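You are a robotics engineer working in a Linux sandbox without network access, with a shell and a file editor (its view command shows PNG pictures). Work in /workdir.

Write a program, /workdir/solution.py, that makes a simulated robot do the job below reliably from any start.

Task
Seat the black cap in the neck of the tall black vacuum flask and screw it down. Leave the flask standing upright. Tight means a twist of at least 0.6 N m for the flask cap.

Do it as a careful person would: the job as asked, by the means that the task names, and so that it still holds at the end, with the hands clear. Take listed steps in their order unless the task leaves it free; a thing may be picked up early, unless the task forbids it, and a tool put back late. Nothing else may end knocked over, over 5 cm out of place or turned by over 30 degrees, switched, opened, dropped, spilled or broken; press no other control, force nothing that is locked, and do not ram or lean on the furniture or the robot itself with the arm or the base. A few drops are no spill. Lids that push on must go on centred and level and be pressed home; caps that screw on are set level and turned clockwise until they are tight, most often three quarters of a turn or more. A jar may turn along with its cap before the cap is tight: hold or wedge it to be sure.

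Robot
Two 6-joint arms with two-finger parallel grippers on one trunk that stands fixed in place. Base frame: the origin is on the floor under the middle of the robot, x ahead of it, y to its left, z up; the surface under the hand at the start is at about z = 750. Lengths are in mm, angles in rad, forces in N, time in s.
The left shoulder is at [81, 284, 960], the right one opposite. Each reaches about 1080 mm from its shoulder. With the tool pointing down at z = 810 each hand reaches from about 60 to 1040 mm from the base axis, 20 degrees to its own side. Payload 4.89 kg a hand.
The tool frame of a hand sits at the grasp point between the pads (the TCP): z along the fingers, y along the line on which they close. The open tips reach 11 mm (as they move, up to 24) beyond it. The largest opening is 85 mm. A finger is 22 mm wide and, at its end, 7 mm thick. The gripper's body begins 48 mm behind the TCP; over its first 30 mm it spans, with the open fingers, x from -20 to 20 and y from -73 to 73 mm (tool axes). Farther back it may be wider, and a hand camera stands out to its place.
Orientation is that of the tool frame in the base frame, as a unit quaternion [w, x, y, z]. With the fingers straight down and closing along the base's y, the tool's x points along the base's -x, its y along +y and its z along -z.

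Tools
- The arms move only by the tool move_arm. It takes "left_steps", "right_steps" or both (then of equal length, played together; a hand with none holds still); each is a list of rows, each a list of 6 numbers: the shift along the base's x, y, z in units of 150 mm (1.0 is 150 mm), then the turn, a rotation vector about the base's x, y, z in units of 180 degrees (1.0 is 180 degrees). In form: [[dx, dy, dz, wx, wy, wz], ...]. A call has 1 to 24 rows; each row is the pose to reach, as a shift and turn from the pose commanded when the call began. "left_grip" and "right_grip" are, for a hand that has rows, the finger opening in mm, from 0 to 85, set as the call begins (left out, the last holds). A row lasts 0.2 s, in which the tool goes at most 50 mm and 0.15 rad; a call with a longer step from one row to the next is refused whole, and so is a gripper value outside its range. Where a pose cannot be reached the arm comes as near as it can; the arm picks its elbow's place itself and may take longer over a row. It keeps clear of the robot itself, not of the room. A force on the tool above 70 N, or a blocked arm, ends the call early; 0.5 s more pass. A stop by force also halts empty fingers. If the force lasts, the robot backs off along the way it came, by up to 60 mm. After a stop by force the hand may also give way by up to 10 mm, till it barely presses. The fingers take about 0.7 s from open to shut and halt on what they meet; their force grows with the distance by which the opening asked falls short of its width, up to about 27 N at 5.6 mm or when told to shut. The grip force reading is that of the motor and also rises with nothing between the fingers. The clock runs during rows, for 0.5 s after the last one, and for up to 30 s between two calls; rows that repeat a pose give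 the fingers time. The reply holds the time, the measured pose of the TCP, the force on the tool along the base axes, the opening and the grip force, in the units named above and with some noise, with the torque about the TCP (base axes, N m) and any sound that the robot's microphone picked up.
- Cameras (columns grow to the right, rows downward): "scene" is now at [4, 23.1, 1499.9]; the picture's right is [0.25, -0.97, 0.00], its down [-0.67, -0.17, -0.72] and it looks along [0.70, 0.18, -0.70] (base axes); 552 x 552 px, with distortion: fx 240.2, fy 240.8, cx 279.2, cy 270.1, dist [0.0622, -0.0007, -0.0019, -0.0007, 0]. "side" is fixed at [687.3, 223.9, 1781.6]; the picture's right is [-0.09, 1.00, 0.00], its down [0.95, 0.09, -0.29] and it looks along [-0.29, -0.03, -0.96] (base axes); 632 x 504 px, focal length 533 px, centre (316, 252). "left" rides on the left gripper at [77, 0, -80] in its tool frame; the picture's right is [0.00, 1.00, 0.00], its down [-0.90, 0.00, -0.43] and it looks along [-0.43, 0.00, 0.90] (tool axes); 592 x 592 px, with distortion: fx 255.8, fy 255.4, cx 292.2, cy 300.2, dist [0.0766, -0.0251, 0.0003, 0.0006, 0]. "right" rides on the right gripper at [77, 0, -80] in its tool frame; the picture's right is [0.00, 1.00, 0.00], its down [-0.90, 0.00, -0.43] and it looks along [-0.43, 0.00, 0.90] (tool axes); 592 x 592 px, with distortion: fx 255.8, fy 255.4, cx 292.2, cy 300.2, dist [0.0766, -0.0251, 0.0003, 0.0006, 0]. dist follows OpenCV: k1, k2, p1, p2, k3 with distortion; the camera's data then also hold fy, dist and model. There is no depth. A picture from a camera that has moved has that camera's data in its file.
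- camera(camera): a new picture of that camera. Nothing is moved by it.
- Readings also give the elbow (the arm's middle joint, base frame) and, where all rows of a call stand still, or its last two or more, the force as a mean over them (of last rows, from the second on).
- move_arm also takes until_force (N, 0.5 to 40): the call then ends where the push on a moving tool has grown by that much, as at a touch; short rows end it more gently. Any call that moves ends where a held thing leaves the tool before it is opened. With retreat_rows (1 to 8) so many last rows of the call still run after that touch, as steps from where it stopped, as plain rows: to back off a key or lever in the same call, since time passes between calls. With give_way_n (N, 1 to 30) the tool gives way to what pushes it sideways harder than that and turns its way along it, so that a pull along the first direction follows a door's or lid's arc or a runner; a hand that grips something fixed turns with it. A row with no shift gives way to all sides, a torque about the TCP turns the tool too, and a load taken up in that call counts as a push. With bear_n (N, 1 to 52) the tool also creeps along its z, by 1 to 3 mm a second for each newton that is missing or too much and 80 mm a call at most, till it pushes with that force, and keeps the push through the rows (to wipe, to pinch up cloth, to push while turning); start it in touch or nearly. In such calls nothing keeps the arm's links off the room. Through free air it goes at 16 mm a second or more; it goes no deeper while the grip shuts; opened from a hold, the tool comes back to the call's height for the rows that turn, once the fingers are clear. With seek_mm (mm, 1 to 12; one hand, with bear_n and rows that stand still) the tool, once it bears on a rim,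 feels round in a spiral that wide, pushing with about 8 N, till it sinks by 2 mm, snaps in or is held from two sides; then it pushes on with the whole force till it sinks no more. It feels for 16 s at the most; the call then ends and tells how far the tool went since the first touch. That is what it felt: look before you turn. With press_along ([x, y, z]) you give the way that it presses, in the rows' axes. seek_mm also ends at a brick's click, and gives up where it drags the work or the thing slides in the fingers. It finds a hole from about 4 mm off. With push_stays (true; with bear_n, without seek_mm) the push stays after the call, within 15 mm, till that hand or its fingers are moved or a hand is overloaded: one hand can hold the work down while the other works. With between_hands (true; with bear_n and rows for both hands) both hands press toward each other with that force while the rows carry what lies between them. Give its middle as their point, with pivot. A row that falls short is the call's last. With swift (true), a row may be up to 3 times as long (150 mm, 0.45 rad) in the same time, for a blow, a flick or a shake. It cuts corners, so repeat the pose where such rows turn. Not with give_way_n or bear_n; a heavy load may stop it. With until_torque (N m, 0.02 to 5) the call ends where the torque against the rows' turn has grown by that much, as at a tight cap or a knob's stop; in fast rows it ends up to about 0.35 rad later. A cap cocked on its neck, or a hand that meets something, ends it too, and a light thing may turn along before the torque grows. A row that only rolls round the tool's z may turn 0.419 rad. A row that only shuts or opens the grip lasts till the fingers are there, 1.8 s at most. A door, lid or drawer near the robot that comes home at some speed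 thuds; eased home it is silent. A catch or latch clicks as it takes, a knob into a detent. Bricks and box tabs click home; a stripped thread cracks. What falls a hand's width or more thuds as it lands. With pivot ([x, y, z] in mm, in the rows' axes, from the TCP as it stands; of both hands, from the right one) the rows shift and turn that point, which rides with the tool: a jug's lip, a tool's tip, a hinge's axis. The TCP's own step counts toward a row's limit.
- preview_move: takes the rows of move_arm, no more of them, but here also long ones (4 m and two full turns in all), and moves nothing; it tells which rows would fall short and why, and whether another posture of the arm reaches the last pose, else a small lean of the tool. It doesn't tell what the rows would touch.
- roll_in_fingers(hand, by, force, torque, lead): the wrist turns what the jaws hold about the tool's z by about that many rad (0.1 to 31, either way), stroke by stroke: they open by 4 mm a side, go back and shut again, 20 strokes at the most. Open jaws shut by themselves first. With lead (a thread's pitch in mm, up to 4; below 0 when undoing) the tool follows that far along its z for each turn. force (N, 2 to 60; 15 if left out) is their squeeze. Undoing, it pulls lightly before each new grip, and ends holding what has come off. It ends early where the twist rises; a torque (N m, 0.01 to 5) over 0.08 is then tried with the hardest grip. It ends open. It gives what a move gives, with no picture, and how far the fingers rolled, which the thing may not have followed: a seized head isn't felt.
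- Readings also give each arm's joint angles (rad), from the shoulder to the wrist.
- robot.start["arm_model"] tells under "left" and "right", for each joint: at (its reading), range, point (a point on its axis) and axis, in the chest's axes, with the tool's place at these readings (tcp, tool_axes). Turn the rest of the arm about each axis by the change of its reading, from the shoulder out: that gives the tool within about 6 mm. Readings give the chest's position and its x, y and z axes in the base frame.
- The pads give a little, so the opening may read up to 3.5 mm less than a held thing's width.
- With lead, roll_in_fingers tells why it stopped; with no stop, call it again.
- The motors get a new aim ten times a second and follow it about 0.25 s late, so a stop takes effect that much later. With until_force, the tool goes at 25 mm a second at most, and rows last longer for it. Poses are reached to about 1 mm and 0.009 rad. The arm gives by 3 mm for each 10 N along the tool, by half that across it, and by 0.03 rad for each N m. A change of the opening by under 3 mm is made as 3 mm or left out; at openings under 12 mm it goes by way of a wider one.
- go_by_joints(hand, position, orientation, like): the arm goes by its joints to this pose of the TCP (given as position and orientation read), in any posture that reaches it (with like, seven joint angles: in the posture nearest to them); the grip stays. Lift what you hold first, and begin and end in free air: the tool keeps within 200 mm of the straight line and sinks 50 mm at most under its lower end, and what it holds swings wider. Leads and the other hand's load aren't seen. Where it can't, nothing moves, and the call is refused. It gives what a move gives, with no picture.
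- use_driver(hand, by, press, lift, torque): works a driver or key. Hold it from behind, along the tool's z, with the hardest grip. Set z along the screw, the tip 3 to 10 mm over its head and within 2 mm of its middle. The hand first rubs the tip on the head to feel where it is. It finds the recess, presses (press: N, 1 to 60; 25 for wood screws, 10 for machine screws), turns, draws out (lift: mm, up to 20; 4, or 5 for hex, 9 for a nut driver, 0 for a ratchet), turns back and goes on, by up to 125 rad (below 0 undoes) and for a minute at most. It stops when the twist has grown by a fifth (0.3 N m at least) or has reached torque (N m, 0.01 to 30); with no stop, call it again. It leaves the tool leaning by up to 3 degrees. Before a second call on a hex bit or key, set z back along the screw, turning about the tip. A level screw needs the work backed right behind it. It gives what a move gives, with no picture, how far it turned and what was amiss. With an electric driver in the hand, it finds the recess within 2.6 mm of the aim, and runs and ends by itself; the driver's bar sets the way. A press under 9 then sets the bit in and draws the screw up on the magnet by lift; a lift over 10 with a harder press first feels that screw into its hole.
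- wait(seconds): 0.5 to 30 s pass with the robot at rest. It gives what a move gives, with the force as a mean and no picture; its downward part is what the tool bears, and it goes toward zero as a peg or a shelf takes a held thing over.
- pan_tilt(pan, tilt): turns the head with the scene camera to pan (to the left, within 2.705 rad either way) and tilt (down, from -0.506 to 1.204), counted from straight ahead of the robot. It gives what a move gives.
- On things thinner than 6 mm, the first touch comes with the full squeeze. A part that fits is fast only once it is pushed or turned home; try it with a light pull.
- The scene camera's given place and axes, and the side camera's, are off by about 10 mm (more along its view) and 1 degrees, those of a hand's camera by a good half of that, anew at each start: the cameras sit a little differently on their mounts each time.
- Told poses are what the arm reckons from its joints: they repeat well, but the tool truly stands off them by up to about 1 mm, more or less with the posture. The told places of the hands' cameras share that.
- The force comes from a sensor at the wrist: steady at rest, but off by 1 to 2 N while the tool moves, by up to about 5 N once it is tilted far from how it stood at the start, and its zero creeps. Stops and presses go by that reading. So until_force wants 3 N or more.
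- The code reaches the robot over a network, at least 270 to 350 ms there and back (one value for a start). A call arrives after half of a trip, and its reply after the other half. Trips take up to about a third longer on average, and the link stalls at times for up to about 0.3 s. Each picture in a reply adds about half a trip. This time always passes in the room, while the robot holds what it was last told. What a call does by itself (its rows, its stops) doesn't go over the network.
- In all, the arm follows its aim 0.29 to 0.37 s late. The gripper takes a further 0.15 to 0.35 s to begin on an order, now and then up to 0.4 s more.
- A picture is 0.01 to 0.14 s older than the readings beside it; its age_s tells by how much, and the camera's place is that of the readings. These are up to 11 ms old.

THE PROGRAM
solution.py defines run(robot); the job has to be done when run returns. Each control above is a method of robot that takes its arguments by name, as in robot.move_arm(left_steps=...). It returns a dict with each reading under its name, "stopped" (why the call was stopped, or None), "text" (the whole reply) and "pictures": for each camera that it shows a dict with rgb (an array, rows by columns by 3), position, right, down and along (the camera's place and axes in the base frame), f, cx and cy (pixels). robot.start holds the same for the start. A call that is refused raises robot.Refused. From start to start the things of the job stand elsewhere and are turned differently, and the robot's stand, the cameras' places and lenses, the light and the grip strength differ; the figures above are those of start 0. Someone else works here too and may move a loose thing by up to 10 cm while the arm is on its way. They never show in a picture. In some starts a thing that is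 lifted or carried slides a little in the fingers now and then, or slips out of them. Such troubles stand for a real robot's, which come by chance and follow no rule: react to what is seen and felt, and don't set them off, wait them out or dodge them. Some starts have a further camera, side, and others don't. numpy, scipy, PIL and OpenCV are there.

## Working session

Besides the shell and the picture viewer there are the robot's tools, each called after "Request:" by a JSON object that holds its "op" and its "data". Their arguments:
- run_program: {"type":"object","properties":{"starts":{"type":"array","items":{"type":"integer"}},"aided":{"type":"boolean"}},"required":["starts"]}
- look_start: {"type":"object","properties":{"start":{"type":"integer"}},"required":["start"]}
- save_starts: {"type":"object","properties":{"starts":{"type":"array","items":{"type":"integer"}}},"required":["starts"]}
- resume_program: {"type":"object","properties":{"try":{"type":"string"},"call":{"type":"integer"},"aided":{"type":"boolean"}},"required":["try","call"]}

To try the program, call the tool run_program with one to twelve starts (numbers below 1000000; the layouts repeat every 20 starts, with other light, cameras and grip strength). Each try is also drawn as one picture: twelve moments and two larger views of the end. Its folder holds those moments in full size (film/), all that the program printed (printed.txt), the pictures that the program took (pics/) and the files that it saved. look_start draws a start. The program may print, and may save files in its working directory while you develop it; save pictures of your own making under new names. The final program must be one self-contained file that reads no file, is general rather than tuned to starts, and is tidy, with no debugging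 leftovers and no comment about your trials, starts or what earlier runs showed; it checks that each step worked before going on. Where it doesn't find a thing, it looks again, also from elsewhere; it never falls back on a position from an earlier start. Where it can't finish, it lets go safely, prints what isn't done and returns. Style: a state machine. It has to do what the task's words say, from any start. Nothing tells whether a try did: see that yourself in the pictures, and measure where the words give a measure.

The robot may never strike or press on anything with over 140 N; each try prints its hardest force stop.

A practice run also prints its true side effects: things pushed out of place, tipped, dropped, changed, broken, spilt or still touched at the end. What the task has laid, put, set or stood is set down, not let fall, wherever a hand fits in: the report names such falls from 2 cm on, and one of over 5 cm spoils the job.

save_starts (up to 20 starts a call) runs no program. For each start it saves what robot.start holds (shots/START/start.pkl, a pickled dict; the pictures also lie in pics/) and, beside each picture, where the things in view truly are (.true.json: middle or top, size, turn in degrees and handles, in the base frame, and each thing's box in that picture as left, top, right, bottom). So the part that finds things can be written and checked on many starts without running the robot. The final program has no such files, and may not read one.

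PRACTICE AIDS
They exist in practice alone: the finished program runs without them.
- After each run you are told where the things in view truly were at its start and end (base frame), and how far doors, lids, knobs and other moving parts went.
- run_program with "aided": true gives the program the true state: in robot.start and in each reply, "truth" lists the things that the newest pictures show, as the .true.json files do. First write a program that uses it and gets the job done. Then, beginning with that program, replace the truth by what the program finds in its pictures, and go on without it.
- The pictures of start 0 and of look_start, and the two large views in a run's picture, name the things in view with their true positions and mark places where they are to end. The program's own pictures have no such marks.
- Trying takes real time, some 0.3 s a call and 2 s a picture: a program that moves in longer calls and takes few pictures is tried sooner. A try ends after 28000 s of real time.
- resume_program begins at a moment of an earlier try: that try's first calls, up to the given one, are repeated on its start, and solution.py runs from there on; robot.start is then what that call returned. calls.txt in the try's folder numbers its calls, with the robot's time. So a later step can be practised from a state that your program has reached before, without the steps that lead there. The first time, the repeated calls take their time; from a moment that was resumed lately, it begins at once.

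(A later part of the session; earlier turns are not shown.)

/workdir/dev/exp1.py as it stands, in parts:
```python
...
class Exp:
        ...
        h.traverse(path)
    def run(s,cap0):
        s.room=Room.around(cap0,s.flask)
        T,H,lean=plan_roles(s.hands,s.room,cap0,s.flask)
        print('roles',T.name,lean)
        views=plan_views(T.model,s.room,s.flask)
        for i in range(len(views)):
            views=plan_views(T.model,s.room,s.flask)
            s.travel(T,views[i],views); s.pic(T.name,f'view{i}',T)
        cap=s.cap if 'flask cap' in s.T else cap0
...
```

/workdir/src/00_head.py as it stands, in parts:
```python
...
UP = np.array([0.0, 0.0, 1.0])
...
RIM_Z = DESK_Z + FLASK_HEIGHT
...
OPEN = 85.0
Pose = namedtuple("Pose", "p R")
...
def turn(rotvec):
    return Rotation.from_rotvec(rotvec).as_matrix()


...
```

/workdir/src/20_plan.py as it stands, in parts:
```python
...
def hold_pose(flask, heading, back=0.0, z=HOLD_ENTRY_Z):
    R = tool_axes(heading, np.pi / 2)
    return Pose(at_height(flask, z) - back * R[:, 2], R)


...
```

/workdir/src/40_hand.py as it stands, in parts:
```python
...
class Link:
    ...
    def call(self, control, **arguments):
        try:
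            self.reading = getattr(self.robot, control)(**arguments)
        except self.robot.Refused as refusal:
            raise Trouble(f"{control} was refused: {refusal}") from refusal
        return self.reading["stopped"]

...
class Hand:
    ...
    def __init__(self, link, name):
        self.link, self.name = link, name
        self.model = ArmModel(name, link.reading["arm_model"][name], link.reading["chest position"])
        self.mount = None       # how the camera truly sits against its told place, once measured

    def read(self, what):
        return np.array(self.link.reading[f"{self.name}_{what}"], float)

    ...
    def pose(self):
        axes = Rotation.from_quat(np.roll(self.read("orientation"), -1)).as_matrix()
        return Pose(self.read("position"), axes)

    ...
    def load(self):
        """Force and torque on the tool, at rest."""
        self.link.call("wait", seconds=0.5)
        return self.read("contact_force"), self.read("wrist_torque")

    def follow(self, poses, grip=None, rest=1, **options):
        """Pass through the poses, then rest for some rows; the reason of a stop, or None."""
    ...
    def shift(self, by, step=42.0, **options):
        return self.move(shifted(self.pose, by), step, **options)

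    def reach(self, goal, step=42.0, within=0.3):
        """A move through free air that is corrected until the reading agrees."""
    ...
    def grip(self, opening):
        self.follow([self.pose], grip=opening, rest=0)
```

```bash
cd /workdir; cut -c1-200 runs/012_start23/calls.txt | sed -n '36,90p'; for s in 25 27 29 26 33; do echo == $s; grep -E "gripped|held|aim|peck|seated" runs/012_start$s/printed.txt | cut -c1-230; done
```

```text
36 60.6 s camera
37 62.5 s move_arm
38 64.1 s move_arm
39 65.6 s move_arm
40 67.3 s move_arm
41 68.6 s wait
42 72.3 s move_arm
43 73.7 s move_arm
44 74.0 s camera
45 80.7 s move_arm
46 82.6 s move_arm
47 84.2 s move_arm
48 84.5 s camera
49 90.7 s move_arm
50 93.5 s move_arm
51 95.0 s move_arm
52 97.0 s move_arm
53 98.4 s wait
54 104.2 s move_arm
55 109.0 s move_arm
56 110.3 s wait
57 112.3 s move_arm
58 118.1 s move_arm
59 121.1 s move_arm
60 122.5 s wait
61 124.7 s move_arm
62 126.1 s move_arm
63 130.7 s move_arm
64 132.1 s wait
65 133.6 s move_arm
66 134.9 s wait
67 136.5 s move_arm
68 137.9 s wait
69 139.4 s move_arm
70 140.8 s wait
71 142.4 s move_arm
72 143.7 s wait
73 145.3 s move_arm
74 146.8 s wait
75 148.4 s move_arm
76 149.7 s wait
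77 151.3 s move_arm
78 152.7 s wait
79 154.4 s move_arm
80 156.6 s move_arm
81 159.2 s move_arm
82 160.9 s move_arm
83 162.9 s move_arm
84 163.3 s camera
85 163.8 s camera
== 25
  45.7 gripped fl ([743.0, -252.0, 897.0], -140.0, 0) cap ([651.0, 119.0, 773.0], 90.0, 0) | right p [650.7 119.5 775.9] w 61.5 gf 32.2 F [0.2 0.  0.1] T [0.01 0.01 0.  ] rel [ 0.02 -0.58  2.9 ]
  45.7 pic held0 fl ([743.0, -252.0, 897.0], -140.0, 0) cap ([651.0, 119.0, 773.0], 90.0, 0) | right p [650.7 119.5 775.9] w 61.5 gf 32.2 F [0.2 0.  0.1] T [0.01 0.01 0.  ] rel [ 0.02 -0.58  2.9 ]
  47.8 pic held60 fl ([743.0, -252.0, 897.0], -140.0, 0) cap ([651.0, 118.0, 833.0], 90.0, 0) | right p [650.8 118.7 836. ] w 61.5 gf 31.3 F [ 0.3  0.4 -1. ] T [-0.05  0.04  0.  ] rel [ 0.21 -0.71  3.  ]
  50.3 pic held200 fl ([743.0, -252.0, 897.0], -140.0, 0) cap ([651.0, 118.0, 973.0], 90.0, 0) | right p [650.7 118.9 975.5] w 61.5 gf 31.0 F [ 0.2  0.  -1. ] T [0.   0.01 0.  ] rel [ 0.24 -0.92  2.5 ]
  52.8 pic held345 fl ([743.0, -252.0, 897.0], -140.0, 0) cap ([651.0, 119.0, 1119.0], 88.0, 0) | right p [ 650.5  119.3 1121.4] w 61.5 gf 31.7 F [ 0.4 -0.1 -1.2] T [0.01 0.04 0.  ] rel [-0.26 -0.52  2.4 ]
  57.3 pic aim fl ([743.0, -252.0, 897.0], -140.0, 0) cap ([718.0, -212.0, 1104.0], -180.0, 0) | right p [ 716.2 -210.2 1119.8] w 61.5 gf 31.7 F [ 0.  -0.1 -0.6] T [0.02 0.   0.  ] rel [ 2.51 -0.57 15.8 ]
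  67.6 peck 0 depth 17.4 fl ([743.0, -252.0, 897.0], -140.0, 0) cap ([743.0, -252.0, 1050.0], -179.0, 0) | right p [ 741.2 -249.6 1066.4] w 61.5 gf 31.9 F [0.6 0.  0.6] T [-0.01  0.05  0.01] rel [ 2.91 -0.16 16.42]
  68.9 pic seated fl ([743.0, -252.0, 897.0], -140.0, 0) cap ([743.0, -252.0, 1050.0], -179.0, 0) | right p [ 741.4 -249.6 1066.3] w 61.5 gf 31.7 F [ 1.3 -0.2  2.9] T [0.01 0.11 0.01] rel [ 2.8   0.01 16.32]
== 27
  45.1 gripped fl ([609.0, 55.0, 897.0], 20.0, 0) cap ([600.0, 170.0, 773.0], 90.0, 0) | left p [599.7 170.6 775.8] w 61.1 gf 26.3 F [0.2 0.  0.4] T [-0.02 -0.01  0.01] rel [-0.66 -0.03  2.8 ]
  45.1 pic held0 fl ([609.0, 55.0, 897.0], 20.0, 0) cap ([600.0, 170.0, 773.0], 90.0, 0) | left p [599.7 170.6 775.8] w 61.1 gf 26.3 F [0.2 0.  0.4] T [-0.02 -0.01  0.01] rel [-0.66 -0.03  2.8 ]
  47.1 pic held60 fl ([609.0, 55.0, 897.0], 20.0, 0) cap ([600.0, 169.0, 833.0], 90.0, 0) | left p [599.6 169.8 836.1] w 61.1 gf 27.2 F [-0.4  0.1 -0.5] T [-0.01 -0.06 -0.03] rel [-0.9  -0.01  3.1 ]
  49.6 pic held200 fl ([609.0, 55.0, 897.0], 20.0, 0) cap ([601.0, 169.0, 971.0], 92.0, 0) | left p [600.3 169.7 976.5] w 60.8 gf 25.9 F [ 0.   0.3 -0.6] T [-0.04 -0.01 -0.01] rel [-0.96  0.31  5.5 ]
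  52.0 pic held345 fl ([609.0, 55.0, 897.0], 20.0, 0) cap ([600.0, 170.0, 1105.0], 92.0, 0) | left p [ 599.8  170.2 1120.7] w 61.1 gf 26.9 F [-0.3 -0.5 -0.9] T [ 0.06 -0.07 -0.02] rel [-0.23  0.02 15.7 ]
  59.8 pic aim fl ([609.0, 55.0, 897.0], 20.0, 0) cap ([603.0, 104.0, 1104.0], -108.0, 0) | left p [ 602.5  104.5 1119.7] w 61.1 gf 26.3 F [ 0.1  0.1 -1. ] T [ 0.    0.02 -0.01] rel [ 0.59 -0.45 15.7 ]
  71.7 peck 0 depth 17.8 fl ([609.0, 55.0, 897.0], 20.0, 0) cap ([609.0, 55.0, 1050.0], -108.0, 0) | left p [ 608.7   54.7 1065.9] w 61.1 gf 26.4 F [0.3 0.1 1.3] T [-0.07 -0.03  0.01] rel [-0.29 -0.39 15.9 ]
  73.1 pic seated fl ([609.0, 54.0, 897.0], 20.0, 0) cap ([609.0, 54.0, 1050.0], -108.0, 0) | left p [ 608.8   54.6 1065.9] w 61.1 gf 26.9 F [0.8 0.1 2.9] T [-0.07  0.02  0.01] rel [ 0.58 -0.16 15.9 ]
== 29
  46.7 gripped fl ([525.0, -8.0, 897.0], 62.0, 0) cap ([650.0, 121.0, 773.0], 90.0, 0) | left p [649.9 120.3 776.4] w 61.6 gf 24.6 F [0.7 0.3 0.2] T [-0.03  0.1   0.  ] rel [0.1  0.71 3.4 ]
  46.7 pic held0 fl ([525.0, -8.0, 897.0], 62.0, 0) cap ([650.0, 121.0, 773.0], 90.0, 0) | left p [649.9 120.3 776.4] w 61.6 gf 24.6 F [0.7 0.3 0.2] T [-0.03  0.1   0.  ] rel [0.1  0.71 3.4 ]
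  48.8 pic held60 fl ([525.0, -8.0, 897.0], 62.0, 0) cap ([650.0, 121.0, 832.0], 90.0, 0) | left p [650.2 120.7 836. ] w 61.6 gf 25.0 F [ 0.2  0.1 -1.1] T [-0.02  0.02 -0.01] rel [0.27 0.21 4.  ]
  51.1 pic held200 fl ([525.0, -8.0, 897.0], 62.0, 0) cap ([650.0, 122.0, 967.0], 87.0, 1) | left p [649.8 121.4 976.4] w 61.6 gf 23.6 F [ 1.3 -0.1 -0.9] T [0.03 0.18 0.  ] rel [-0.05  0.69  9.4 ]
  53.6 pic held345 fl ([525.0, -8.0, 897.0], 62.0, 0) cap ([650.0, 121.0, 1111.0], 87.0, 1) | left p [ 649.7  120.9 1120.3] w 61.6 gf 24.2 F [ 0.  -0.1 -0.5] T [ 0.05 -0.01  0.01] rel [-0.28  0.16  9.3 ]
  58.5 pic aim fl ([525.0, -8.0, 897.0], 62.0, 0) cap ([527.0, 42.0, 1111.0], -169.0, 1) | left p [ 526.1   41.9 1120. ] w 61.6 gf 24.5 F [ 0.2 -0.4 -0.2] T [0.07 0.03 0.  ] rel [-0.12 -0.89  9.  ]
  68.6 peck 0 depth 0.3 fl ([525.0, -8.0, 897.0], 62.0, 0) cap ([524.0, -9.0, 1068.0], -168.0, 1) | left p [ 523.4   -8.6 1076.7] w 61.6 gf 23.6 F [ 1.  -0.2  0.3] T [0.05 0.17 0.  ] rel [ 0.39 -0.59  8.7 ]
  84.4 peck 1 depth 17.7 fl ([525.0, -8.0, 897.0], 62.0, 0) cap ([525.0, -8.0, 1050.0], -168.0, 0) | left p [ 524.1   -7.3 1059.3] w 61.6 gf 24.1 F [ 0.5 -0.3  1.1] T [0.06 0.1  0.01] rel [ 0.74 -0.91  9.3 ]
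  85.7 pic seated fl ([525.0, -8.0, 897.0], 62.0, 0) cap ([525.0, -8.0, 1050.0], -168.0, 0) | left p [ 524.2   -7.2 1059.2] w 61.6 gf 24.1 F [ 0.6 -0.4  3.2] T [0.09 0.12 0.01] rel [ 0.84 -0.81  9.2 ]
== 26
  48.4 gripped fl ([425.0, -176.0, 897.0], -40.0, 0) cap ([601.0, 119.0, 773.0], 90.0, 0) | right p [600.1 120.  776.8] w 61.6 gf 34.6 F [ 0.1 -0.1  0.4] T [0.02 0.03 0.  ] rel [-0.16 -1.34  3.8 ]
  48.4 pic held0 fl ([425.0, -176.0, 897.0], -40.0, 0) cap ([601.0, 119.0, 773.0], 90.0, 0) | right p [600.1 120.  776.8] w 61.6 gf 34.6 F [ 0.1 -0.1  0.4] T [0.02 0.03 0.  ] rel [-0.16 -1.34  3.8 ]
  50.5 pic held60 fl ([425.0, -176.0, 897.0], -40.0, 0) cap ([601.0, 118.0, 832.0], 90.0, 0) | right p [600.4 118.6 836. ] w 61.6 gf 34.2 F [ 0.6  0.4 -0.4] T [-0.04  0.07 -0.01] rel [-0.17 -0.81  4.01]
     STOP move_arm stopped in row 5 (right hand): the held thing left the tool; the commanded pose is now the measured one
  52.8 pic held200 fl ([425.0, -176.0, 897.0], -40.0, 0) cap ([560.0, 126.0, 773.0], 140.0, 0) | right p [601.2 119.1 975.7] w 49.2 gf 1.6 F [0.3 0.5 0.3] T [-0.07  0.05 -0.01] rel [ 29.71  29.37 202.7 ]
  55.3 pic held345 fl ([425.0, -176.0, 897.0], -40.0, 0) cap ([560.0, 126.0, 773.0], 140.0, 0) | right p [ 600.4  119.1 1120.8] w 0.0 gf 28.7 F [ 0.1  0.5 -0.1] T [-0.07  0.01  0.  ] rel [ 29.05  28.91 347.8 ]
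== 33
  47.4 gripped fl ([781.0, -88.0, 897.0], -157.0, 0) cap ([550.0, 120.0, 773.0], 90.0, 0) | right p [550.7 120.4 776.1] w 61.6 gf 28.3 F [ 0.2  0.3 -0.4] T [-0.05  0.05  0.  ] rel [0.79 0.11 3.1 ]
  47.4 pic held0 fl ([781.0, -88.0, 897.0], -157.0, 0) cap ([550.0, 120.0, 773.0], 90.0, 0) | right p [550.7 120.4 776.1] w 61.6 gf 28.3 F [ 0.2  0.3 -0.4] T [-0.05  0.05  0.  ] rel [0.79 0.11 3.1 ]
  49.4 pic held60 fl ([781.0, -88.0, 897.0], -157.0, 0) cap ([550.0, 120.0, 833.0], 90.0, 0) | right p [550.  120.1 836.4] w 61.6 gf 27.8 F [ 0.   0.5 -1.2] T [-0.09  0.   -0.01] rel [ 0.06 -0.09  3.4 ]
     STOP move_arm stopped in row 5 (right hand): the held thing left the tool; the commanded pose is now the measured one
  51.5 pic held200 fl ([781.0, -88.0, 897.0], -157.0, 0) cap ([592.0, 40.0, 773.0], 55.0, 0) | right p [549.8 120.1 975.5] w 49.6 gf 1.4 F [-0.2  0.7 -1.1] T [-0.08 -0.02 -0.02] rel [ 15.58 -89.06 202.56]
  53.9 pic held345 fl ([781.0, -88.0, 897.0], -157.0, 0) cap ([592.0, 40.0, 773.0], 55.0, 0) | right p [ 549.5  119.7 1121.1] w 0.0 gf 14.7 F [ 0.2 -0.1 -0.1] T [ 0.01  0.05 -0.01] rel [ 13.88 -87.86 348.45]
```

```bash
cd /workdir; python3 - <<'E'
import pickle
d=pickle.load(open('shots/0/start.pkl','rb'))
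open('dev/am.py','w').write('\nAM='+repr(d['arm_model'])+'\n')
s=open('dev/exp1.py').read()
open('dev/expbase.py','w').write(s[:s.index('    def run(s,cap0):')])
E
cat > dev/exp2.py <<'E'

def run(robot):
    robot.start.setdefault('arm_model',AM)
    e=Exp(robot); e.link.call('wait',seconds=0.5)
    T,H=e.hands if e.hands[0].pose.R[2,2]<-0.5 else e.hands[::-1]
    z=H.pose.R[:,2]; heading=np.arctan2(z[1],z[0]); axis=T.pose.p.copy(); R0=T.pose.R
    def row(tag):
        f,c=e.T['vacuum flask'],e.T['flask cap']
        print(f"{tag:12s} fl {f['centre']} {f['yaw']} t{f['tilt']} rel {(c['yaw']-f['yaw'])%360} | H z {H.pose.p[2]:.1f} w {H.width} F {H.read('contact_force')} Tz {H.read('wrist_torque')[2]} | T z {T.pose.p[2]:.1f} F {T.read('contact_force')} Tz {T.read('wrist_torque')[2]}")
    def release():
        H.grip(OPEN); row('open')
        T.shift(-6*UP,step=3); row('press')
        for k in range(16):
            H.shift(4*UP,step=4,rest=2); row(f' up {k}')
            if H.pose.p[2]>RIM_Z-36: break
        T.shift(T.read('contact_force')[2]/2*UP)
        H.reach(hold_pose(axis,heading)); row('free')
    def spin(by,step):
        p,R=T.pose; n=max(1,int(np.ceil(abs(by)/step)))
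        return T.follow([Pose(p,turn(-a*UP)@R) for a in np.arange(1,n+1)/n*by])
    def twist():
        return np.mean([T.load()[1][2] for _ in range(2)])
    def test():
        T.grip(76); T.reach(Pose(axis,turn(0.3*UP)@R0)); T.grip(0); row('regrip')
        for k in range(10):
            spin(0.04,0.02); tz=twist(); row(f' tw {tz:.2f}')
            if tz>0.88: break
    row('start'); release()
    for wedge,z,push in ((0,1003,25),(0,1003,15),(6,0,10),(12,0,15),(0,1007,25),(0,1001,6)):
        print('VARIANT',wedge,z,push)
        if wedge: H.follow([H.pose],rest=10,bear_n=wedge,press_along=[0,0,-1])
        else: H.reach(hold_pose(axis,heading,z=z),step=4)
        row('down'); H.grip(0); row('closed')
        H.follow([H.pose],rest=4,bear_n=push,press_along=[0,0,-1],push_stays=True); row('push')
        test(); release()
E
cat src/00_head.py src/10_arm.py src/20_plan.py src/40_hand.py dev/am.py dev/expbase.py dev/exp2.py > solution.py
```

```text
(no output)
```

Request:
{"op": "resume_program", "data": {"try": "runs/012_start23", "call": 78, "aided": true}}

```text
start 23: the program ran to its end; ended at 517 s after 227 calls; force stops 0; side effects: flask/cap is still touched; picture: runs/013_start23/film.png
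truly, at the start (base frame, mm): vacuum flask middle [472.0, -5.0, 897.0], turned 69.0 degrees
truly, at the end (base frame, mm): vacuum flask middle [470.0, -3.0, 897.0], turned 18.0 degrees; flask cap middle [470.0, -3.0, 1046.0], turned 146.0 degrees
128.0 | H z 1001.2 w 85.8 F [ 4.7 -3.8  2.5] Tz 0.0 | T z 1049.6 F [-2.3  4.1  0.1] Tz 0.02
push         fl [473.0, -3.0, 897.0] 33.0 t0 rel 128.0 | H z 1001.2 w 85.8 F [ 3.3 -3.1  7.4] Tz -0.21 | T z 1049.6 F [-1.6  3.8  0.8] Tz 0.13
regrip       fl [472.0, -3.0, 897.0] 33.0 t0 rel 128.0 | H z 1001.4 w 85.8 F [ 3.9 -2.8  6.8] Tz 0.03 | T z 1050.5 F [-0.4  4.8  2.5] Tz 0.01
 tw 0.65     fl [472.0, -4.0, 897.0] 32.0 t0 rel 128.0 | H z 1001.3 w 85.8 F [ 2.7 -2.3  4.8] Tz -0.69 | T z 1050.4 F [0.  3.3 2.8] Tz 0.65
 tw 0.53     fl [472.0, -4.0, 897.0] 30.0 t0 rel 127.0 | H z 1001.2 w 85.1 F [ 2.5 -2.8  7.1] Tz -0.46 | T z 1050.4 F [0.3 1.6 2.9] Tz 0.48
 tw 0.44     fl [471.0, -4.0, 897.0] 27.0 t0 rel 128.0 | H z 1001.1 w 85.1 F [ 1.  -2.8  6.7] Tz -0.5 | T z 1050.4 F [-1.5  2.1  3.5] Tz 0.45
 tw 0.51     fl [471.0, -4.0, 897.0] 25.0 t0 rel 128.0 | H z 1001.0 w 84.5 F [ 3.  -4.   6.8] Tz -0.38 | T z 1050.4 F [-0.8  4.2  3.3] Tz 0.57
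 tw 0.36     fl [471.0, -4.0, 897.0] 23.0 t0 rel 127.0 | H z 1001.1 w 83.8 F [ 2.7 -1.5  7. ] Tz -0.33 | T z 1050.4 F [-1.3  4.6  3.6] Tz 0.34
 tw 0.66     fl [471.0, -4.0, 897.0] 21.0 t0 rel 127.0 | H z 1000.9 w 83.5 F [ 5.6 -1.1  7. ] Tz -0.72 | T z 1050.4 F [-1.5  1.5  3.5] Tz 0.6
 tw 0.64     fl [470.0, -4.0, 897.0] 20.0 t0 rel 127.0 | H z 1001.0 w 83.5 F [ 2.8 -3.2  6.7] Tz -0.8 | T z 1050.4 F [-0.4  1.6  3.8] Tz 0.6
 tw 0.88     fl [470.0, -4.0, 897.0] 19.0 t0 rel 128.0 | H z 1000.9 w 83.5 F [ 0.3 -0.6  7.7] Tz -0.86 | T z 1050.3 F [0.4 0.  3.2] Tz 0.78
 tw 0.89     fl [470.0, -4.0, 897.0] 19.0 t0 rel 128.0 | H z 1000.9 w 83.5 F [0.1 0.5 4.5] Tz -1.19 | T z 1050.5 F [0.4 0.2 3.1] Tz 0.97
open         fl [470.0, -3.0, 897.0] 18.0 t0 rel 128.0 | H z 999.0 w 85.1 F [ 1.5 -0.8 -1.1] Tz -0.09 | T z 1050.5 F [-0.6  1.4  3.4] Tz 0.15
press        fl [470.0, -3.0, 897.0] 18.0 t0 rel 128.0 | H z 999.0 w 85.1 F [ 2.  -0.7 -1.5] Tz -0.11 | T z 1050.4 F [-1.6  1.7 16.2] Tz 0.13
 up 0        fl [470.0, -3.0, 897.0] 18.0 t0 rel 128.0 | H z 1003.0 w 85.1 F [ 1.8  1.  -1.6] Tz -0.08 | T z 1050.4 F [-1.5  1.2 16. ] Tz 0.11
 up 1        fl [470.0, -3.0, 897.0] 18.0 t0 rel 128.0 | H z 1007.0 w 85.1 F [ 1.7  1.  -1.4] Tz -0.02 | T z 1050.4 F [-1.3  1.  16.2] Tz 0.1
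 up 2        fl [470.0, -3.0, 897.0] 18.0 t0 rel 128.0 | H z 1010.4 w 85.1 F [ 1.4  1.2 -1.5] Tz -0.07 | T z 1050.4 F [-1.6  1.  16. ] Tz 0.08
free         fl [470.0, -3.0, 897.0] 18.0 t0 rel 128.0 | H z 1016.3 w 85.1 F [ 1.1  1.1 -1.9] Tz -0.05 | T z 1050.5 F [-0.6  0.3 -2.9] Tz 0.03
```

```bash
cd /workdir; cut -c1-200 runs/013_start23/printed.txt
```

```text
start        fl [472.0, -5.0, 897.0] 71.0 t0 rel 134.0 | H z 994.0 w 86.1 F [ 5.   2.9 24.5] Tz -0.13 | T z 1049.2 F [-2.  -1.5  0.8] Tz 0.59
open         fl [472.0, -5.0, 897.0] 71.0 t0 rel 134.0 | H z 994.0 w 86.1 F [ 3.1  4.4 24.8] Tz -0.79 | T z 1049.2 F [-0.9 -2.9  0.3] Tz 0.6
press        fl [472.0, -5.0, 897.0] 71.0 t0 rel 134.0 | H z 993.9 w 86.1 F [ 4.5  3.5 24.7] Tz -0.63 | T z 1049.1 F [-3.2 -0.8 13.1] Tz 0.58
 up 0        fl [472.0, -5.0, 897.0] 71.0 t0 rel 134.0 | H z 993.9 w 86.1 F [ 5.8  4.3 13.1] Tz -0.59 | T z 1049.1 F [-4.  -0.9 13.6] Tz 0.52
 up 1        fl [472.0, -5.0, 897.0] 71.0 t0 rel 134.0 | H z 994.0 w 86.1 F [4.9 4.  2.4] Tz -0.65 | T z 1049.1 F [-3.7 -0.8 13.3] Tz 0.57
 up 2        fl [472.0, -5.0, 897.0] 71.0 t0 rel 134.0 | H z 994.0 w 86.1 F [ 4.5  3.1 -8.8] Tz -0.63 | T z 1049.2 F [-3.4 -0.9 13.8] Tz 0.56
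 up 3        fl [472.0, -4.0, 897.0] 70.0 t0 rel 134.0 | H z 1001.3 w 85.1 F [ 2.3  1.1 -1.3] Tz -0.03 | T z 1049.3 F [-1.5  1.7 12.8] Tz 0.06
 up 4        fl [472.0, -4.0, 897.0] 70.0 t0 rel 134.0 | H z 1005.5 w 85.1 F [ 1.8  1.8 -1.2] Tz -0.12 | T z 1049.3 F [-1.5  1.6 13.3] Tz 0.03
 up 5        fl [472.0, -4.0, 897.0] 70.0 t0 rel 134.0 | H z 1009.7 w 85.1 F [ 1.7  0.9 -1.4] Tz -0.01 | T z 1049.3 F [-1.3  1.5 13. ] Tz 0.02
free         fl [472.0, -4.0, 897.0] 70.0 t0 rel 134.0 | H z 1015.0 w 85.1 F [ 2.3  1.3 -0.9] Tz -0.03 | T z 1049.3 F [0.  0.  0.5] Tz -0.02
VARIANT 0 1003 25
down         fl [472.0, -4.0, 897.0] 70.0 t0 rel 134.0 | H z 1002.5 w 85.1 F [ 2.3 -3.  -0.9] Tz -0.13 | T z 1049.3 F [-0.9  2.6  0.2] Tz 0.02
closed       fl [473.0, -3.0, 897.0] 70.0 t0 rel 134.0 | H z 1002.5 w 83.5 F [ 1.2 -3.8 -0.6] Tz -0.13 | T z 1049.2 F [0.3 4.2 0.4] Tz 0.0
push         fl [472.0, -3.0, 897.0] 71.0 t0 rel 134.0 | H z 1001.0 w 83.5 F [ 2.2 -2.  23.4] Tz -0.29 | T z 1049.2 F [-0.2  4.2 -0.1] Tz 0.1
regrip       fl [472.0, -3.0, 897.0] 71.0 t0 rel 134.0 | H z 1000.0 w 83.8 F [ 4.6 -2.  24.1] Tz 0.08 | T z 1049.9 F [-1.3  3.9  2.7] Tz 0.03
 tw 0.73     fl [472.0, -3.0, 897.0] 70.0 t0 rel 134.0 | H z 999.4 w 84.5 F [ 3.5  0.1 23.1] Tz -0.7 | T z 1049.9 F [0.8 2.5 1.9] Tz 0.75
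 tw 0.88     fl [473.0, -3.0, 897.0] 70.0 t0 rel 132.0 | H z 998.8 w 84.5 F [ 2.3 -0.5 25. ] Tz -0.83 | T z 1050.0 F [0.9 3.9 2.6] Tz 0.89
 tw 0.88     fl [473.0, -4.0, 897.0] 69.0 t0 rel 131.0 | H z 997.8 w 84.8 F [ 4.6 -1.7 24.8] Tz -0.76 | T z 1050.0 F [0.4 4.  2.7] Tz 0.86
 tw 0.97     fl [473.0, -4.0, 897.0] 69.0 t0 rel 129.0 | H z 997.4 w 85.1 F [ 4.3 -2.  23.9] Tz -0.86 | T z 1050.0 F [-0.3  4.   3. ] Tz 0.91
open         fl [473.0, -4.0, 897.0] 68.0 t0 rel 130.0 | H z 995.8 w 86.1 F [ 4.1 -2.6 18.8] Tz -0.62 | T z 1050.0 F [-0.3  3.9  3. ] Tz 0.76
press        fl [473.0, -4.0, 897.0] 68.0 t0 rel 129.0 | H z 995.7 w 86.1 F [ 4.5 -2.9 17.9] Tz -0.67 | T z 1050.0 F [-1.6  4.7 16.2] Tz 0.76
 up 0        fl [473.0, -4.0, 897.0] 68.0 t0 rel 129.0 | H z 995.7 w 86.1 F [ 3.3 -2.5  6.2] Tz -0.89 | T z 1050.0 F [-2.2  5.  16.5] Tz 0.7
 up 1        fl [473.0, -4.0, 897.0] 68.0 t0 rel 129.0 | H z 995.9 w 86.1 F [ 3.1 -3.4 -5.7] Tz -0.7 | T z 1050.0 F [-1.9  5.  16.6] Tz 0.7
 up 2        fl [473.0, -4.0, 897.0] 68.0 t0 rel 129.0 | H z 1001.4 w 85.1 F [ 2.6 -4.5 -3.4] Tz -0.15 | T z 1050.0 F [-0.9  4.1 15.9] Tz 0.26
 up 3        fl [473.0, -4.0, 897.0] 67.0 t0 rel 130.0 | H z 1005.1 w 85.1 F [ 1.1 -3.2 -3. ] Tz -0.17 | T z 1050.0 F [-0.5  3.9 16.1] Tz 0.22
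 up 4        fl [473.0, -4.0, 897.0] 67.0 t0 rel 130.0 | H z 1009.9 w 85.1 F [ 2.4  0.2 -1.8] Tz -0.05 | T z 1050.0 F [-0.7  3.  15.8] Tz 0.15
free         fl [473.0, -4.0, 897.0] 67.0 t0 rel 129.0 | H z 1016.7 w 85.1 F [ 1.6  1.3 -1.4] Tz -0.07 | T z 1049.9 F [ 0.5  0.3 -2.5] Tz 0.01
VARIANT 0 1003 15
down         fl [473.0, -4.0, 897.0] 67.0 t0 rel 129.0 | H z 1003.0 w 85.1 F [ 3.6 -1.8  0.8] Tz -0.03 | T z 1049.9 F [-1.4  2.6 -2.3] Tz 0.01
closed       fl [473.0, -3.0, 897.0] 67.0 t0 rel 129.0 | H z 1003.0 w 83.8 F [ 2.2 -2.9 -0.3] Tz -0.06 | T z 1049.9 F [-0.6  3.3 -2.1] Tz 0.01
push         fl [473.0, -3.0, 897.0] 67.0 t0 rel 129.0 | H z 1002.9 w 83.8 F [ 3.5 -2.2 16. ] Tz 0.01 | T z 1049.8 F [-0.8  3.7 -2.7] Tz 0.03
regrip       fl [472.0, -3.0, 897.0] 67.0 t0 rel 130.0 | H z 1002.8 w 83.8 F [ 3.1 -1.6 15.3] Tz 0.04 | T z 1049.4 F [-0.6  4.3  2.3] Tz -0.01
 tw 0.42     fl [473.0, -3.0, 897.0] 66.0 t0 rel 129.0 | H z 1002.8 w 83.8 F [ 2.7  0.  15.9] Tz -0.19 | T z 1049.7 F [-0.1  3.1  2.7] Tz 0.36
 tw 0.67     fl [473.0, -4.0, 897.0] 66.0 t0 rel 129.0 | H z 1002.6 w 84.5 F [ 4.3 -1.  14.8] Tz -0.46 | T z 1049.6 F [-1.4  4.2  3.1] Tz 0.5
 tw 0.81     fl [473.0, -4.0, 897.0] 65.0 t0 rel 130.0 | H z 1002.4 w 84.5 F [ 3.8 -0.5 14.1] Tz -0.65 | T z 1049.6 F [-0.6  3.5  3.9] Tz 0.68
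 tw 0.94     fl [473.0, -4.0, 897.0] 65.0 t0 rel 128.0 | H z 1002.3 w 84.5 F [ 4.8 -0.4 14.2] Tz -1.0 | T z 1049.6 F [-1.1  3.7  2.9] Tz 0.95
open         fl [474.0, -4.0, 897.0] 64.0 t0 rel 128.0 | H z 999.7 w 85.8 F [ 4.2 -3.7  7.5] Tz -0.39 | T z 1049.6 F [-0.6  4.   3. ] Tz 0.49
press        fl [474.0, -4.0, 897.0] 64.0 t0 rel 128.0 | H z 999.7 w 85.8 F [ 4.6 -4.   7. ] Tz -0.38 | T z 1049.5 F [-1.8  5.4 13.9] Tz 0.44
 up 0        fl [474.0, -4.0, 897.0] 64.0 t0 rel 128.0 | H z 999.9 w 85.8 F [ 3.1 -5.3 -4.4] Tz -0.27 | T z 1049.5 F [-2.1  6.1 14.1] Tz 0.36
 up 1        fl [474.0, -4.0, 897.0] 63.0 t0 rel 129.0 | H z 1004.2 w 85.1 F [ 3.4 -4.  -2.9] Tz -0.17 | T z 1049.5 F [-2.3  6.  16. ] Tz 0.2
 up 2        fl [474.0, -4.0, 897.0] 63.0 t0 rel 129.0 | H z 1008.7 w 85.1 F [ 2.6 -2.4 -2.2] Tz -0.07 | T z 1049.5 F [-1.3  5.2 15.9] Tz 0.09
 up 3        fl [474.0, -4.0, 897.0] 63.0 t0 rel 129.0 | H z 1012.5 w 85.1 F [ 2.9 -1.7 -2.6] Tz -0.08 | T z 1049.5 F [-1.7  5.1 16.1] Tz 0.09
free         fl [473.0, -5.0, 897.0] 63.0 t0 rel 128.0 | H z 1015.3 w 85.1 F [ 2.   1.1 -1.6] Tz -0.03 | T z 1049.5 F [ 0.6  0.7 -3.3] Tz 0.02
VARIANT 6 0 10
down         fl [473.0, -4.0, 897.0] 63.0 t0 rel 128.0 | H z 1003.2 w 85.1 F [ 2.3 -2.   1.2] Tz -0.16 | T z 1049.4 F [-0.4  2.5 -3.4] Tz -0.02
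closed       fl [473.0, -4.0, 897.0] 63.0 t0 rel 128.0 | H z 1002.9 w 84.8 F [ 2.1 -2.5  0.2] Tz -0.14 | T z 1049.5 F [-0.2  3.  -3. ] Tz 0.01
push         fl [473.0, -4.0, 897.0] 63.0 t0 rel 128.0 | H z 1002.8 w 84.8 F [ 2.9 -1.1 11.3] Tz -0.37 | T z 1049.4 F [-0.3  2.6 -3.5] Tz 0.06
regrip       fl [473.0, -4.0, 897.0] 63.0 t0 rel 128.0 | H z 1002.9 w 84.8 F [ 3.4 -1.5 10.9] Tz 0.04 | T z 1049.4 F [0.5 1.5 0.4] Tz 0.01
 tw 0.71     fl [473.0, -4.0, 897.0] 62.0 t0 rel 128.0 | H z 1002.6 w 84.8 F [ 2.6  1.2 11. ] Tz -0.93 | T z 1049.4 F [0.7 1.8 0.5] Tz 0.69
 tw 0.86     fl [472.0, -4.0, 897.0] 60.0 t0 rel 129.0 | H z 1002.4 w 85.1 F [ 2.2 -0.6 10.7] Tz -0.91 | T z 1049.4 F [-0.8  0.9  0.3] Tz 0.89
 tw 0.81     fl [472.0, -4.0, 897.0] 58.0 t0 rel 128.0 | H z 1002.3 w 85.1 F [2.5 0.8 9.7] Tz -0.82 | T z 1049.4 F [0.  1.  0.3] Tz 0.8
 tw 0.74     fl [472.0, -4.0, 897.0] 55.0 t0 rel 129.0 | H z 1002.0 w 85.1 F [ 2.4  1.4 10.5] Tz -0.7 | T z 1049.4 F [ 0.1 -0.5  0.4] Tz 0.74
 tw 0.62     fl [472.0, -4.0, 897.0] 53.0 t0 rel 129.0 | H z 1001.4 w 84.8 F [2.2 1.2 9.5] Tz -0.6 | T z 1049.4 F [0.  0.2 0.6] Tz 0.6
 tw 0.29     fl [472.0, -4.0, 897.0] 50.0 t0 rel 129.0 | H z 1001.1 w 84.5 F [ 1.5 -1.7 10.2] Tz -0.3 | T z 1049.4 F [-1.   2.   0.1] Tz 0.3
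 tw 0.47     fl [472.0, -5.0, 897.0] 48.0 t0 rel 129.0 | H z 1000.9 w 83.8 F [ 4.3 -0.5  9.8] Tz -0.45 | T z 1049.4 F [-3.   2.7  0.4] Tz 0.47
 tw 0.46     fl [472.0, -5.0, 897.0] 46.0 t0 rel 129.0 | H z 1000.6 w 83.5 F [ 4.6 -0.6  9.6] Tz -0.22 | T z 1049.4 F [-0.7  2.9  0.6] Tz 0.35
 tw 0.68     fl [472.0, -5.0, 897.0] 44.0 t0 rel 129.0 | H z 1000.7 w 83.8 F [ 2.9 -0.4  9.7] Tz -0.42 | T z 1049.4 F [-0.2  0.9  0.2] Tz 0.59
 tw 0.91     fl [472.0, -5.0, 897.0] 44.0 t0 rel 129.0 | H z 1000.7 w 83.8 F [2.9 0.3 9.4] Tz -1.12 | T z 1049.4 F [-0.5  2.   0.5] Tz 0.89
open         fl [472.0, -5.0, 897.0] 43.0 t0 rel 128.0 | H z 997.8 w 85.8 F [ 1.8 -3.5  1. ] Tz -0.22 | T z 1049.4 F [-0.6  4.6  0.5] Tz 0.12
press        fl [472.0, -5.0, 897.0] 43.0 t0 rel 128.0 | H z 997.8 w 85.8 F [ 2.5 -3.7  0.8] Tz -0.21 | T z 1049.4 F [-2.7  6.1 13.9] Tz 0.11
 up 0        fl [472.0, -5.0, 897.0] 43.0 t0 rel 128.0 | H z 1000.1 w 85.1 F [ 3.  -2.5 -2. ] Tz -0.08 | T z 1049.4 F [-2.4  5.5 13.9] Tz 0.06
 up 1        fl [472.0, -5.0, 897.0] 43.0 t0 rel 128.0 | H z 1004.6 w 85.1 F [ 2.9 -1.7 -2.1] Tz -0.06 | T z 1049.4 F [-2.2  4.7 13.7] Tz 0.04
 up 2        fl [472.0, -5.0, 897.0] 43.0 t0 rel 128.0 | H z 1008.8 w 85.1 F [ 2.4 -1.4 -1.9] Tz -0.11 | T z 1049.4 F [-1.9  4.7 13.6] Tz 0.01
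 up 3        fl [472.0, -5.0, 897.0] 43.0 t0 rel 128.0 | H z 1013.3 w 85.1 F [ 1.9  1.3 -0.9] Tz -0.05 | T z 1049.5 F [-1.2  2.7 13.3] Tz -0.01
free         fl [472.0, -5.0, 897.0] 43.0 t0 rel 128.0 | H z 1015.4 w 85.1 F [ 1.7  1.3 -1.2] Tz -0.06 | T z 1049.5 F [-0.1  0.7  0.1] Tz -0.01
VARIANT 12 0 15
down         fl [472.0, -5.0, 897.0] 43.0 t0 rel 128.0 | H z 998.0 w 85.8 F [ 3.6 -4.7  5. ] Tz -0.09 | T z 1049.3 F [-1.5  5.  -0.1] Tz 0.03
closed       fl [472.0, -5.0, 897.0] 43.0 t0 rel 128.0 | H z 997.8 w 85.8 F [ 3.3 -5.2  4.8] Tz -0.12 | T z 1049.3 F [-1.2  4.9  0.1] Tz 0.02
push         fl [472.0, -5.0, 897.0] 43.0 t0 rel 128.0 | H z 997.8 w 85.8 F [ 4.3 -4.9 17.4] Tz -0.05 | T z 1049.3 F [-1.1  5.1 -0.1] Tz 0.02
regrip       fl [472.0, -4.0, 897.0] 43.0 t0 rel 129.0 | H z 997.6 w 85.1 F [ 3.7 -2.4 13.9] Tz 0.17 | T z 1049.5 F [-0.5  3.7  0.4] Tz 0.01
 tw 0.85     fl [472.0, -4.0, 897.0] 42.0 t0 rel 128.0 | H z 997.6 w 85.8 F [ 3.5 -0.8 14.1] Tz -1.1 | T z 1049.5 F [0.  2.4 0. ] Tz 0.96
 tw 0.86     fl [472.0, -4.0, 897.0] 41.0 t0 rel 129.0 | H z 997.4 w 85.8 F [ 2.9 -0.7 14.3] Tz -0.47 | T z 1049.5 F [-0.2  0.6  0.5] Tz 0.66
 tw 0.91     fl [473.0, -4.0, 897.0] 40.0 t0 rel 128.0 | H z 997.3 w 86.1 F [ 4.1 -1.7 14.2] Tz -0.47 | T z 1049.5 F [-0.5  3.   1. ] Tz 0.7
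open         fl [473.0, -4.0, 897.0] 40.0 t0 rel 128.0 | H z 997.1 w 86.1 F [ 3.3 -0.6 14.1] Tz -0.96 | T z 1049.5 F [-0.3  3.1  0.5] Tz 0.96
press        fl [473.0, -4.0, 897.0] 40.0 t0 rel 128.0 | H z 997.1 w 86.1 F [ 4.  -1.1 13.9] Tz -0.99 | T z 1049.4 F [-1.2  5.5 14. ] Tz 0.86
 up 0        fl [473.0, -4.0, 897.0] 40.0 t0 rel 129.0 | H z 997.1 w 86.1 F [ 3.8 -1.8  1.8] Tz -0.82 | T z 1049.4 F [-2.3  5.  12.8] Tz 0.86
 up 1        fl [473.0, -4.0, 897.0] 40.0 t0 rel 129.0 | H z 997.2 w 86.1 F [ 4.8 -0.8 -9.7] Tz -0.81 | T z 1049.4 F [-2.5  3.3 12.8] Tz 0.84
 up 2        fl [473.0, -4.0, 897.0] 39.0 t0 rel 128.0 | H z 1003.7 w 85.1 F [ 2.3 -2.8 -2.8] Tz -0.14 | T z 1049.4 F [-2.4  5.  13.4] Tz 0.14
 up 3        fl [473.0, -4.0, 897.0] 39.0 t0 rel 128.0 | H z 1008.6 w 85.1 F [ 2.8 -1.3 -2.3] Tz -0.09 | T z 1049.4 F [-1.4  4.4 13.4] Tz 0.08
 up 4        fl [473.0, -4.0, 897.0] 39.0 t0 rel 128.0 | H z 1013.1 w 85.1 F [ 1.7  1.  -1. ] Tz -0.02 | T z 1049.4 F [-0.8  2.6 13.5] Tz 0.04
free         fl [473.0, -4.0, 897.0] 39.0 t0 rel 128.0 | H z 1015.7 w 85.1 F [ 1.8  0.9 -1.6] Tz 0.0 | T z 1049.7 F [0.  0.9 0.8] Tz 0.01
VARIANT 0 1007 25
down         fl [473.0, -4.0, 897.0] 39.0 t0 rel 128.0 | H z 1006.6 w 85.1 F [ 2.8 -2.8 -2.4] Tz -0.06 | T z 1049.6 F [-1.4  3.3  0.8] Tz 0.02
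closed       fl [473.0, -3.0, 897.0] 39.0 t0 rel 128.0 | H z 1007.2 w 83.2 F [ 2.6 -3.2 -0.3] Tz -0.03 | T z 1049.4 F [-1.   4.7  0.7] Tz 0.02
push         fl [473.0, -3.0, 897.0] 39.0 t0 rel 128.0 | H z 1005.2 w 83.5 F [ 3.8 -1.5 22.2] Tz -0.13 | T z 1049.4 F [-0.7  4.1  0.3] Tz 0.1
regrip       fl [473.0, -3.0, 897.0] 40.0 t0 rel 128.0 | H z 1004.2 w 83.8 F [ 2.2 -2.3 23.5] Tz -0.27 | T z 1049.7 F [ 0.7  3.5 -0.2] Tz 0.0
 tw 0.70     fl [473.0, -3.0, 897.0] 39.0 t0 rel 128.0 | H z 1003.6 w 84.5 F [ 4.   0.  24.3] Tz -0.6 | T z 1049.6 F [ 0.8  0.5 -0.2] Tz 0.68
 tw 0.74     fl [472.0, -3.0, 897.0] 37.0 t0 rel 128.0 | H z 1000.7 w 85.8 F [ 1.6  0.2 23.4] Tz -0.48 | T z 1049.6 F [-0.8  0.2  0.1] Tz 0.74
 tw 0.84     fl [472.0, -4.0, 897.0] 34.0 t0 rel 129.0 | H z 999.3 w 86.1 F [ 2.8 -2.3 23.8] Tz -0.64 | T z 1049.5 F [-0.5  0.7  0.3] Tz 0.84
 tw 1.00     fl [472.0, -4.0, 897.0] 34.0 t0 rel 128.0 | H z 999.1 w 86.1 F [ 2.9 -2.  23.1] Tz -0.87 | T z 1049.5 F [-3.1  2.7  0.5] Tz 1.02
open         fl [472.0, -4.0, 897.0] 34.0 t0 rel 128.0 | H z 998.8 w 86.1 F [ 2.4 -2.5 25.7] Tz -0.78 | T z 1049.5 F [-2.8  3.   0.5] Tz 0.94
press        fl [472.0, -4.0, 897.0] 34.0 t0 rel 128.0 | H z 998.8 w 86.1 F [ 2.9 -2.7 25.2] Tz -0.82 | T z 1049.4 F [-4.5  4.  13.3] Tz 0.74
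 up 0        fl [472.0, -4.0, 897.0] 34.0 t0 rel 128.0 | H z 998.8 w 86.1 F [ 4.4 -2.4 10.7] Tz -0.74 | T z 1049.4 F [-5.4  4.  13.4] Tz 0.73
 up 1        fl [472.0, -4.0, 897.0] 34.0 t0 rel 128.0 | H z 998.9 w 86.1 F [ 3.9 -3.1 -1.5] Tz -0.71 | T z 1049.4 F [-4.7  4.2 13.9] Tz 0.66
 up 2        fl [472.0, -4.0, 897.0] 34.0 t0 rel 128.0 | H z 999.0 w 86.1 F [  2.2  -2.3 -11.9] Tz -0.78 | T z 1049.5 F [-2.7  2.8 13.4] Tz 0.65
 up 3        fl [473.0, -3.0, 897.0] 33.0 t0 rel 128.0 | H z 1007.8 w 85.1 F [ 2.4 -2.5 -2. ] Tz -0.07 | T z 1049.6 F [-0.4  4.6 12.9] Tz 0.04
 up 4        fl [473.0, -3.0, 897.0] 33.0 t0 rel 128.0 | H z 1011.3 w 85.1 F [ 2.   1.3 -1.3] Tz -0.09 | T z 1049.6 F [-0.5  2.5 12.5] Tz 0.01
free         fl [473.0, -3.0, 897.0] 33.0 t0 rel 128.0 | H z 1015.0 w 85.1 F [ 1.5  1.  -1.7] Tz -0.03 | T z 1049.6 F [-0.3  0.3  0.1] Tz 0.0
VARIANT 0 1001 6
down         fl [473.0, -3.0, 897.0] 33.0 t0 rel 128.0 | H z 1001.2 w 85.8 F [ 4.1 -2.1  3.7] Tz 0.0 | T z 1049.5 F [-2.   2.7  0.3] Tz 0.01
closed       fl [473.0, -3.0, 897.0] 33.0 t0 rel 128.0 | H z 1001.2 w 85.8 F [ 4.7 -3.8  2.5] Tz 0.0 | T z 1049.6 F [-2.3  4.1  0.1] Tz 0.02
push         fl [473.0, -3.0, 897.0] 33.0 t0 rel 128.0 | H z 1001.2 w 85.8 F [ 3.3 -3.1  7.4] Tz -0.21 | T z 1049.6 F [-1.6  3.8  0.8] Tz 0.13
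regrip       fl [472.0, -3.0, 897.0] 33.0 t0 rel 128.0 | H z 1001.4 w 85.8 F [ 3.9 -2.8  6.8] Tz 0.03 | T z 1050.5 F [-0.4  4.8  2.5] Tz 0.01
 tw 0.65     fl [472.0, -4.0, 897.0] 32.0 t0 rel 128.0 | H z 1001.3 w 85.8 F [ 2.7 -2.3  4.8] Tz -0.69 | T z 1050.4 F [0.  3.3 2.8] Tz 0.65
 tw 0.53     fl [472.0, -4.0, 897.0] 30.0 t0 rel 127.0 | H z 1001.2 w 85.1 F [ 2.5 -2.8  7.1] Tz -0.46 | T z 1050.4 F [0.3 1.6 2.9] Tz 0.48
 tw 0.44     fl [471.0, -4.0, 897.0] 27.0 t0 rel 128.0 | H z 1001.1 w 85.1 F [ 1.  -2.8  6.7] Tz -0.5 | T z 1050.4 F [-1.5  2.1  3.5] Tz 0.45
 tw 0.51     fl [471.0, -4.0, 897.0] 25.0 t0 rel 128.0 | H z 1001.0 w 84.5 F [ 3.  -4.   6.8] Tz -0.38 | T z 1050.4 F [-0.8  4.2  3.3] Tz 0.57
 tw 0.36     fl [471.0, -4.0, 897.0] 23.0 t0 rel 127.0 | H z 1001.1 w 83.8 F [ 2.7 -1.5  7. ] Tz -0.33 | T z 1050.4 F [-1.3  4.6  3.6] Tz 0.34
 tw 0.66     fl [471.0, -4.0, 897.0] 21.0 t0 rel 127.0 | H z 1000.9 w 83.5 F [ 5.6 -1.1  7. ] Tz -0.72 | T z 1050.4 F [-1.5  1.5  3.5] Tz 0.6
 tw 0.64     fl [470.0, -4.0, 897.0] 20.0 t0 rel 127.0 | H z 1001.0 w 83.5 F [ 2.8 -3.2  6.7] Tz -0.8 | T z 1050.4 F [-0.4  1.6  3.8] Tz 0.6
 tw 0.88     fl [470.0, -4.0, 897.0] 19.0 t0 rel 128.0 | H z 1000.9 w 83.5 F [ 0.3 -0.6  7.7] Tz -0.86 | T z 1050.3 F [0.4 0.  3.2] Tz 0.78
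 tw 0.89     fl [470.0, -4.0, 897.0] 19.0 t0 rel 128.0 | H z 1000.9 w 83.5 F [0.1 0.5 4.5] Tz -1.19 | T z 1050.5 F [0.4 0.2 3.1] Tz 0.97
open         fl [470.0, -3.0, 897.0] 18.0 t0 rel 128.0 | H z 999.0 w 85.1 F [ 1.5 -0.8 -1.1] Tz -0.09 | T z 1050.5 F [-0.6  1.4  3.4] Tz 0.15
press        fl [470.0, -3.0, 897.0] 18.0 t0 rel 128.0 | H z 999.0 w 85.1 F [ 2.  -0.7 -1.5] Tz -0.11 | T z 1050.4 F [-1.6  1.7 16.2] Tz 0.13
 up 0        fl [470.0, -3.0, 897.0] 18.0 t0 rel 128.0 | H z 1003.0 w 85.1 F [ 1.8  1.  -1.6] Tz -0.08 | T z 1050.4 F [-1.5  1.2 16. ] Tz 0.11
 up 1        fl [470.0, -3.0, 897.0] 18.0 t0 rel 128.0 | H z 1007.0 w 85.1 F [ 1.7  1.  -1.4] Tz -0.02 | T z 1050.4 F [-1.3  1.  16.2] Tz 0.1
 up 2        fl [470.0, -3.0, 897.0] 18.0 t0 rel 128.0 | H z 1010.4 w 85.1 F [ 1.4  1.2 -1.5] Tz -0.07 | T z 1050.4 F [-1.6  1.  16. ] Tz 0.08
free         fl [470.0, -3.0, 897.0] 18.0 t0 rel 128.0 | H z 1016.3 w 85.1 F [ 1.1  1.1 -1.9] Tz -0.05 | T z 1050.5 F [-0.6  0.3 -2.9] Tz 0.03
```

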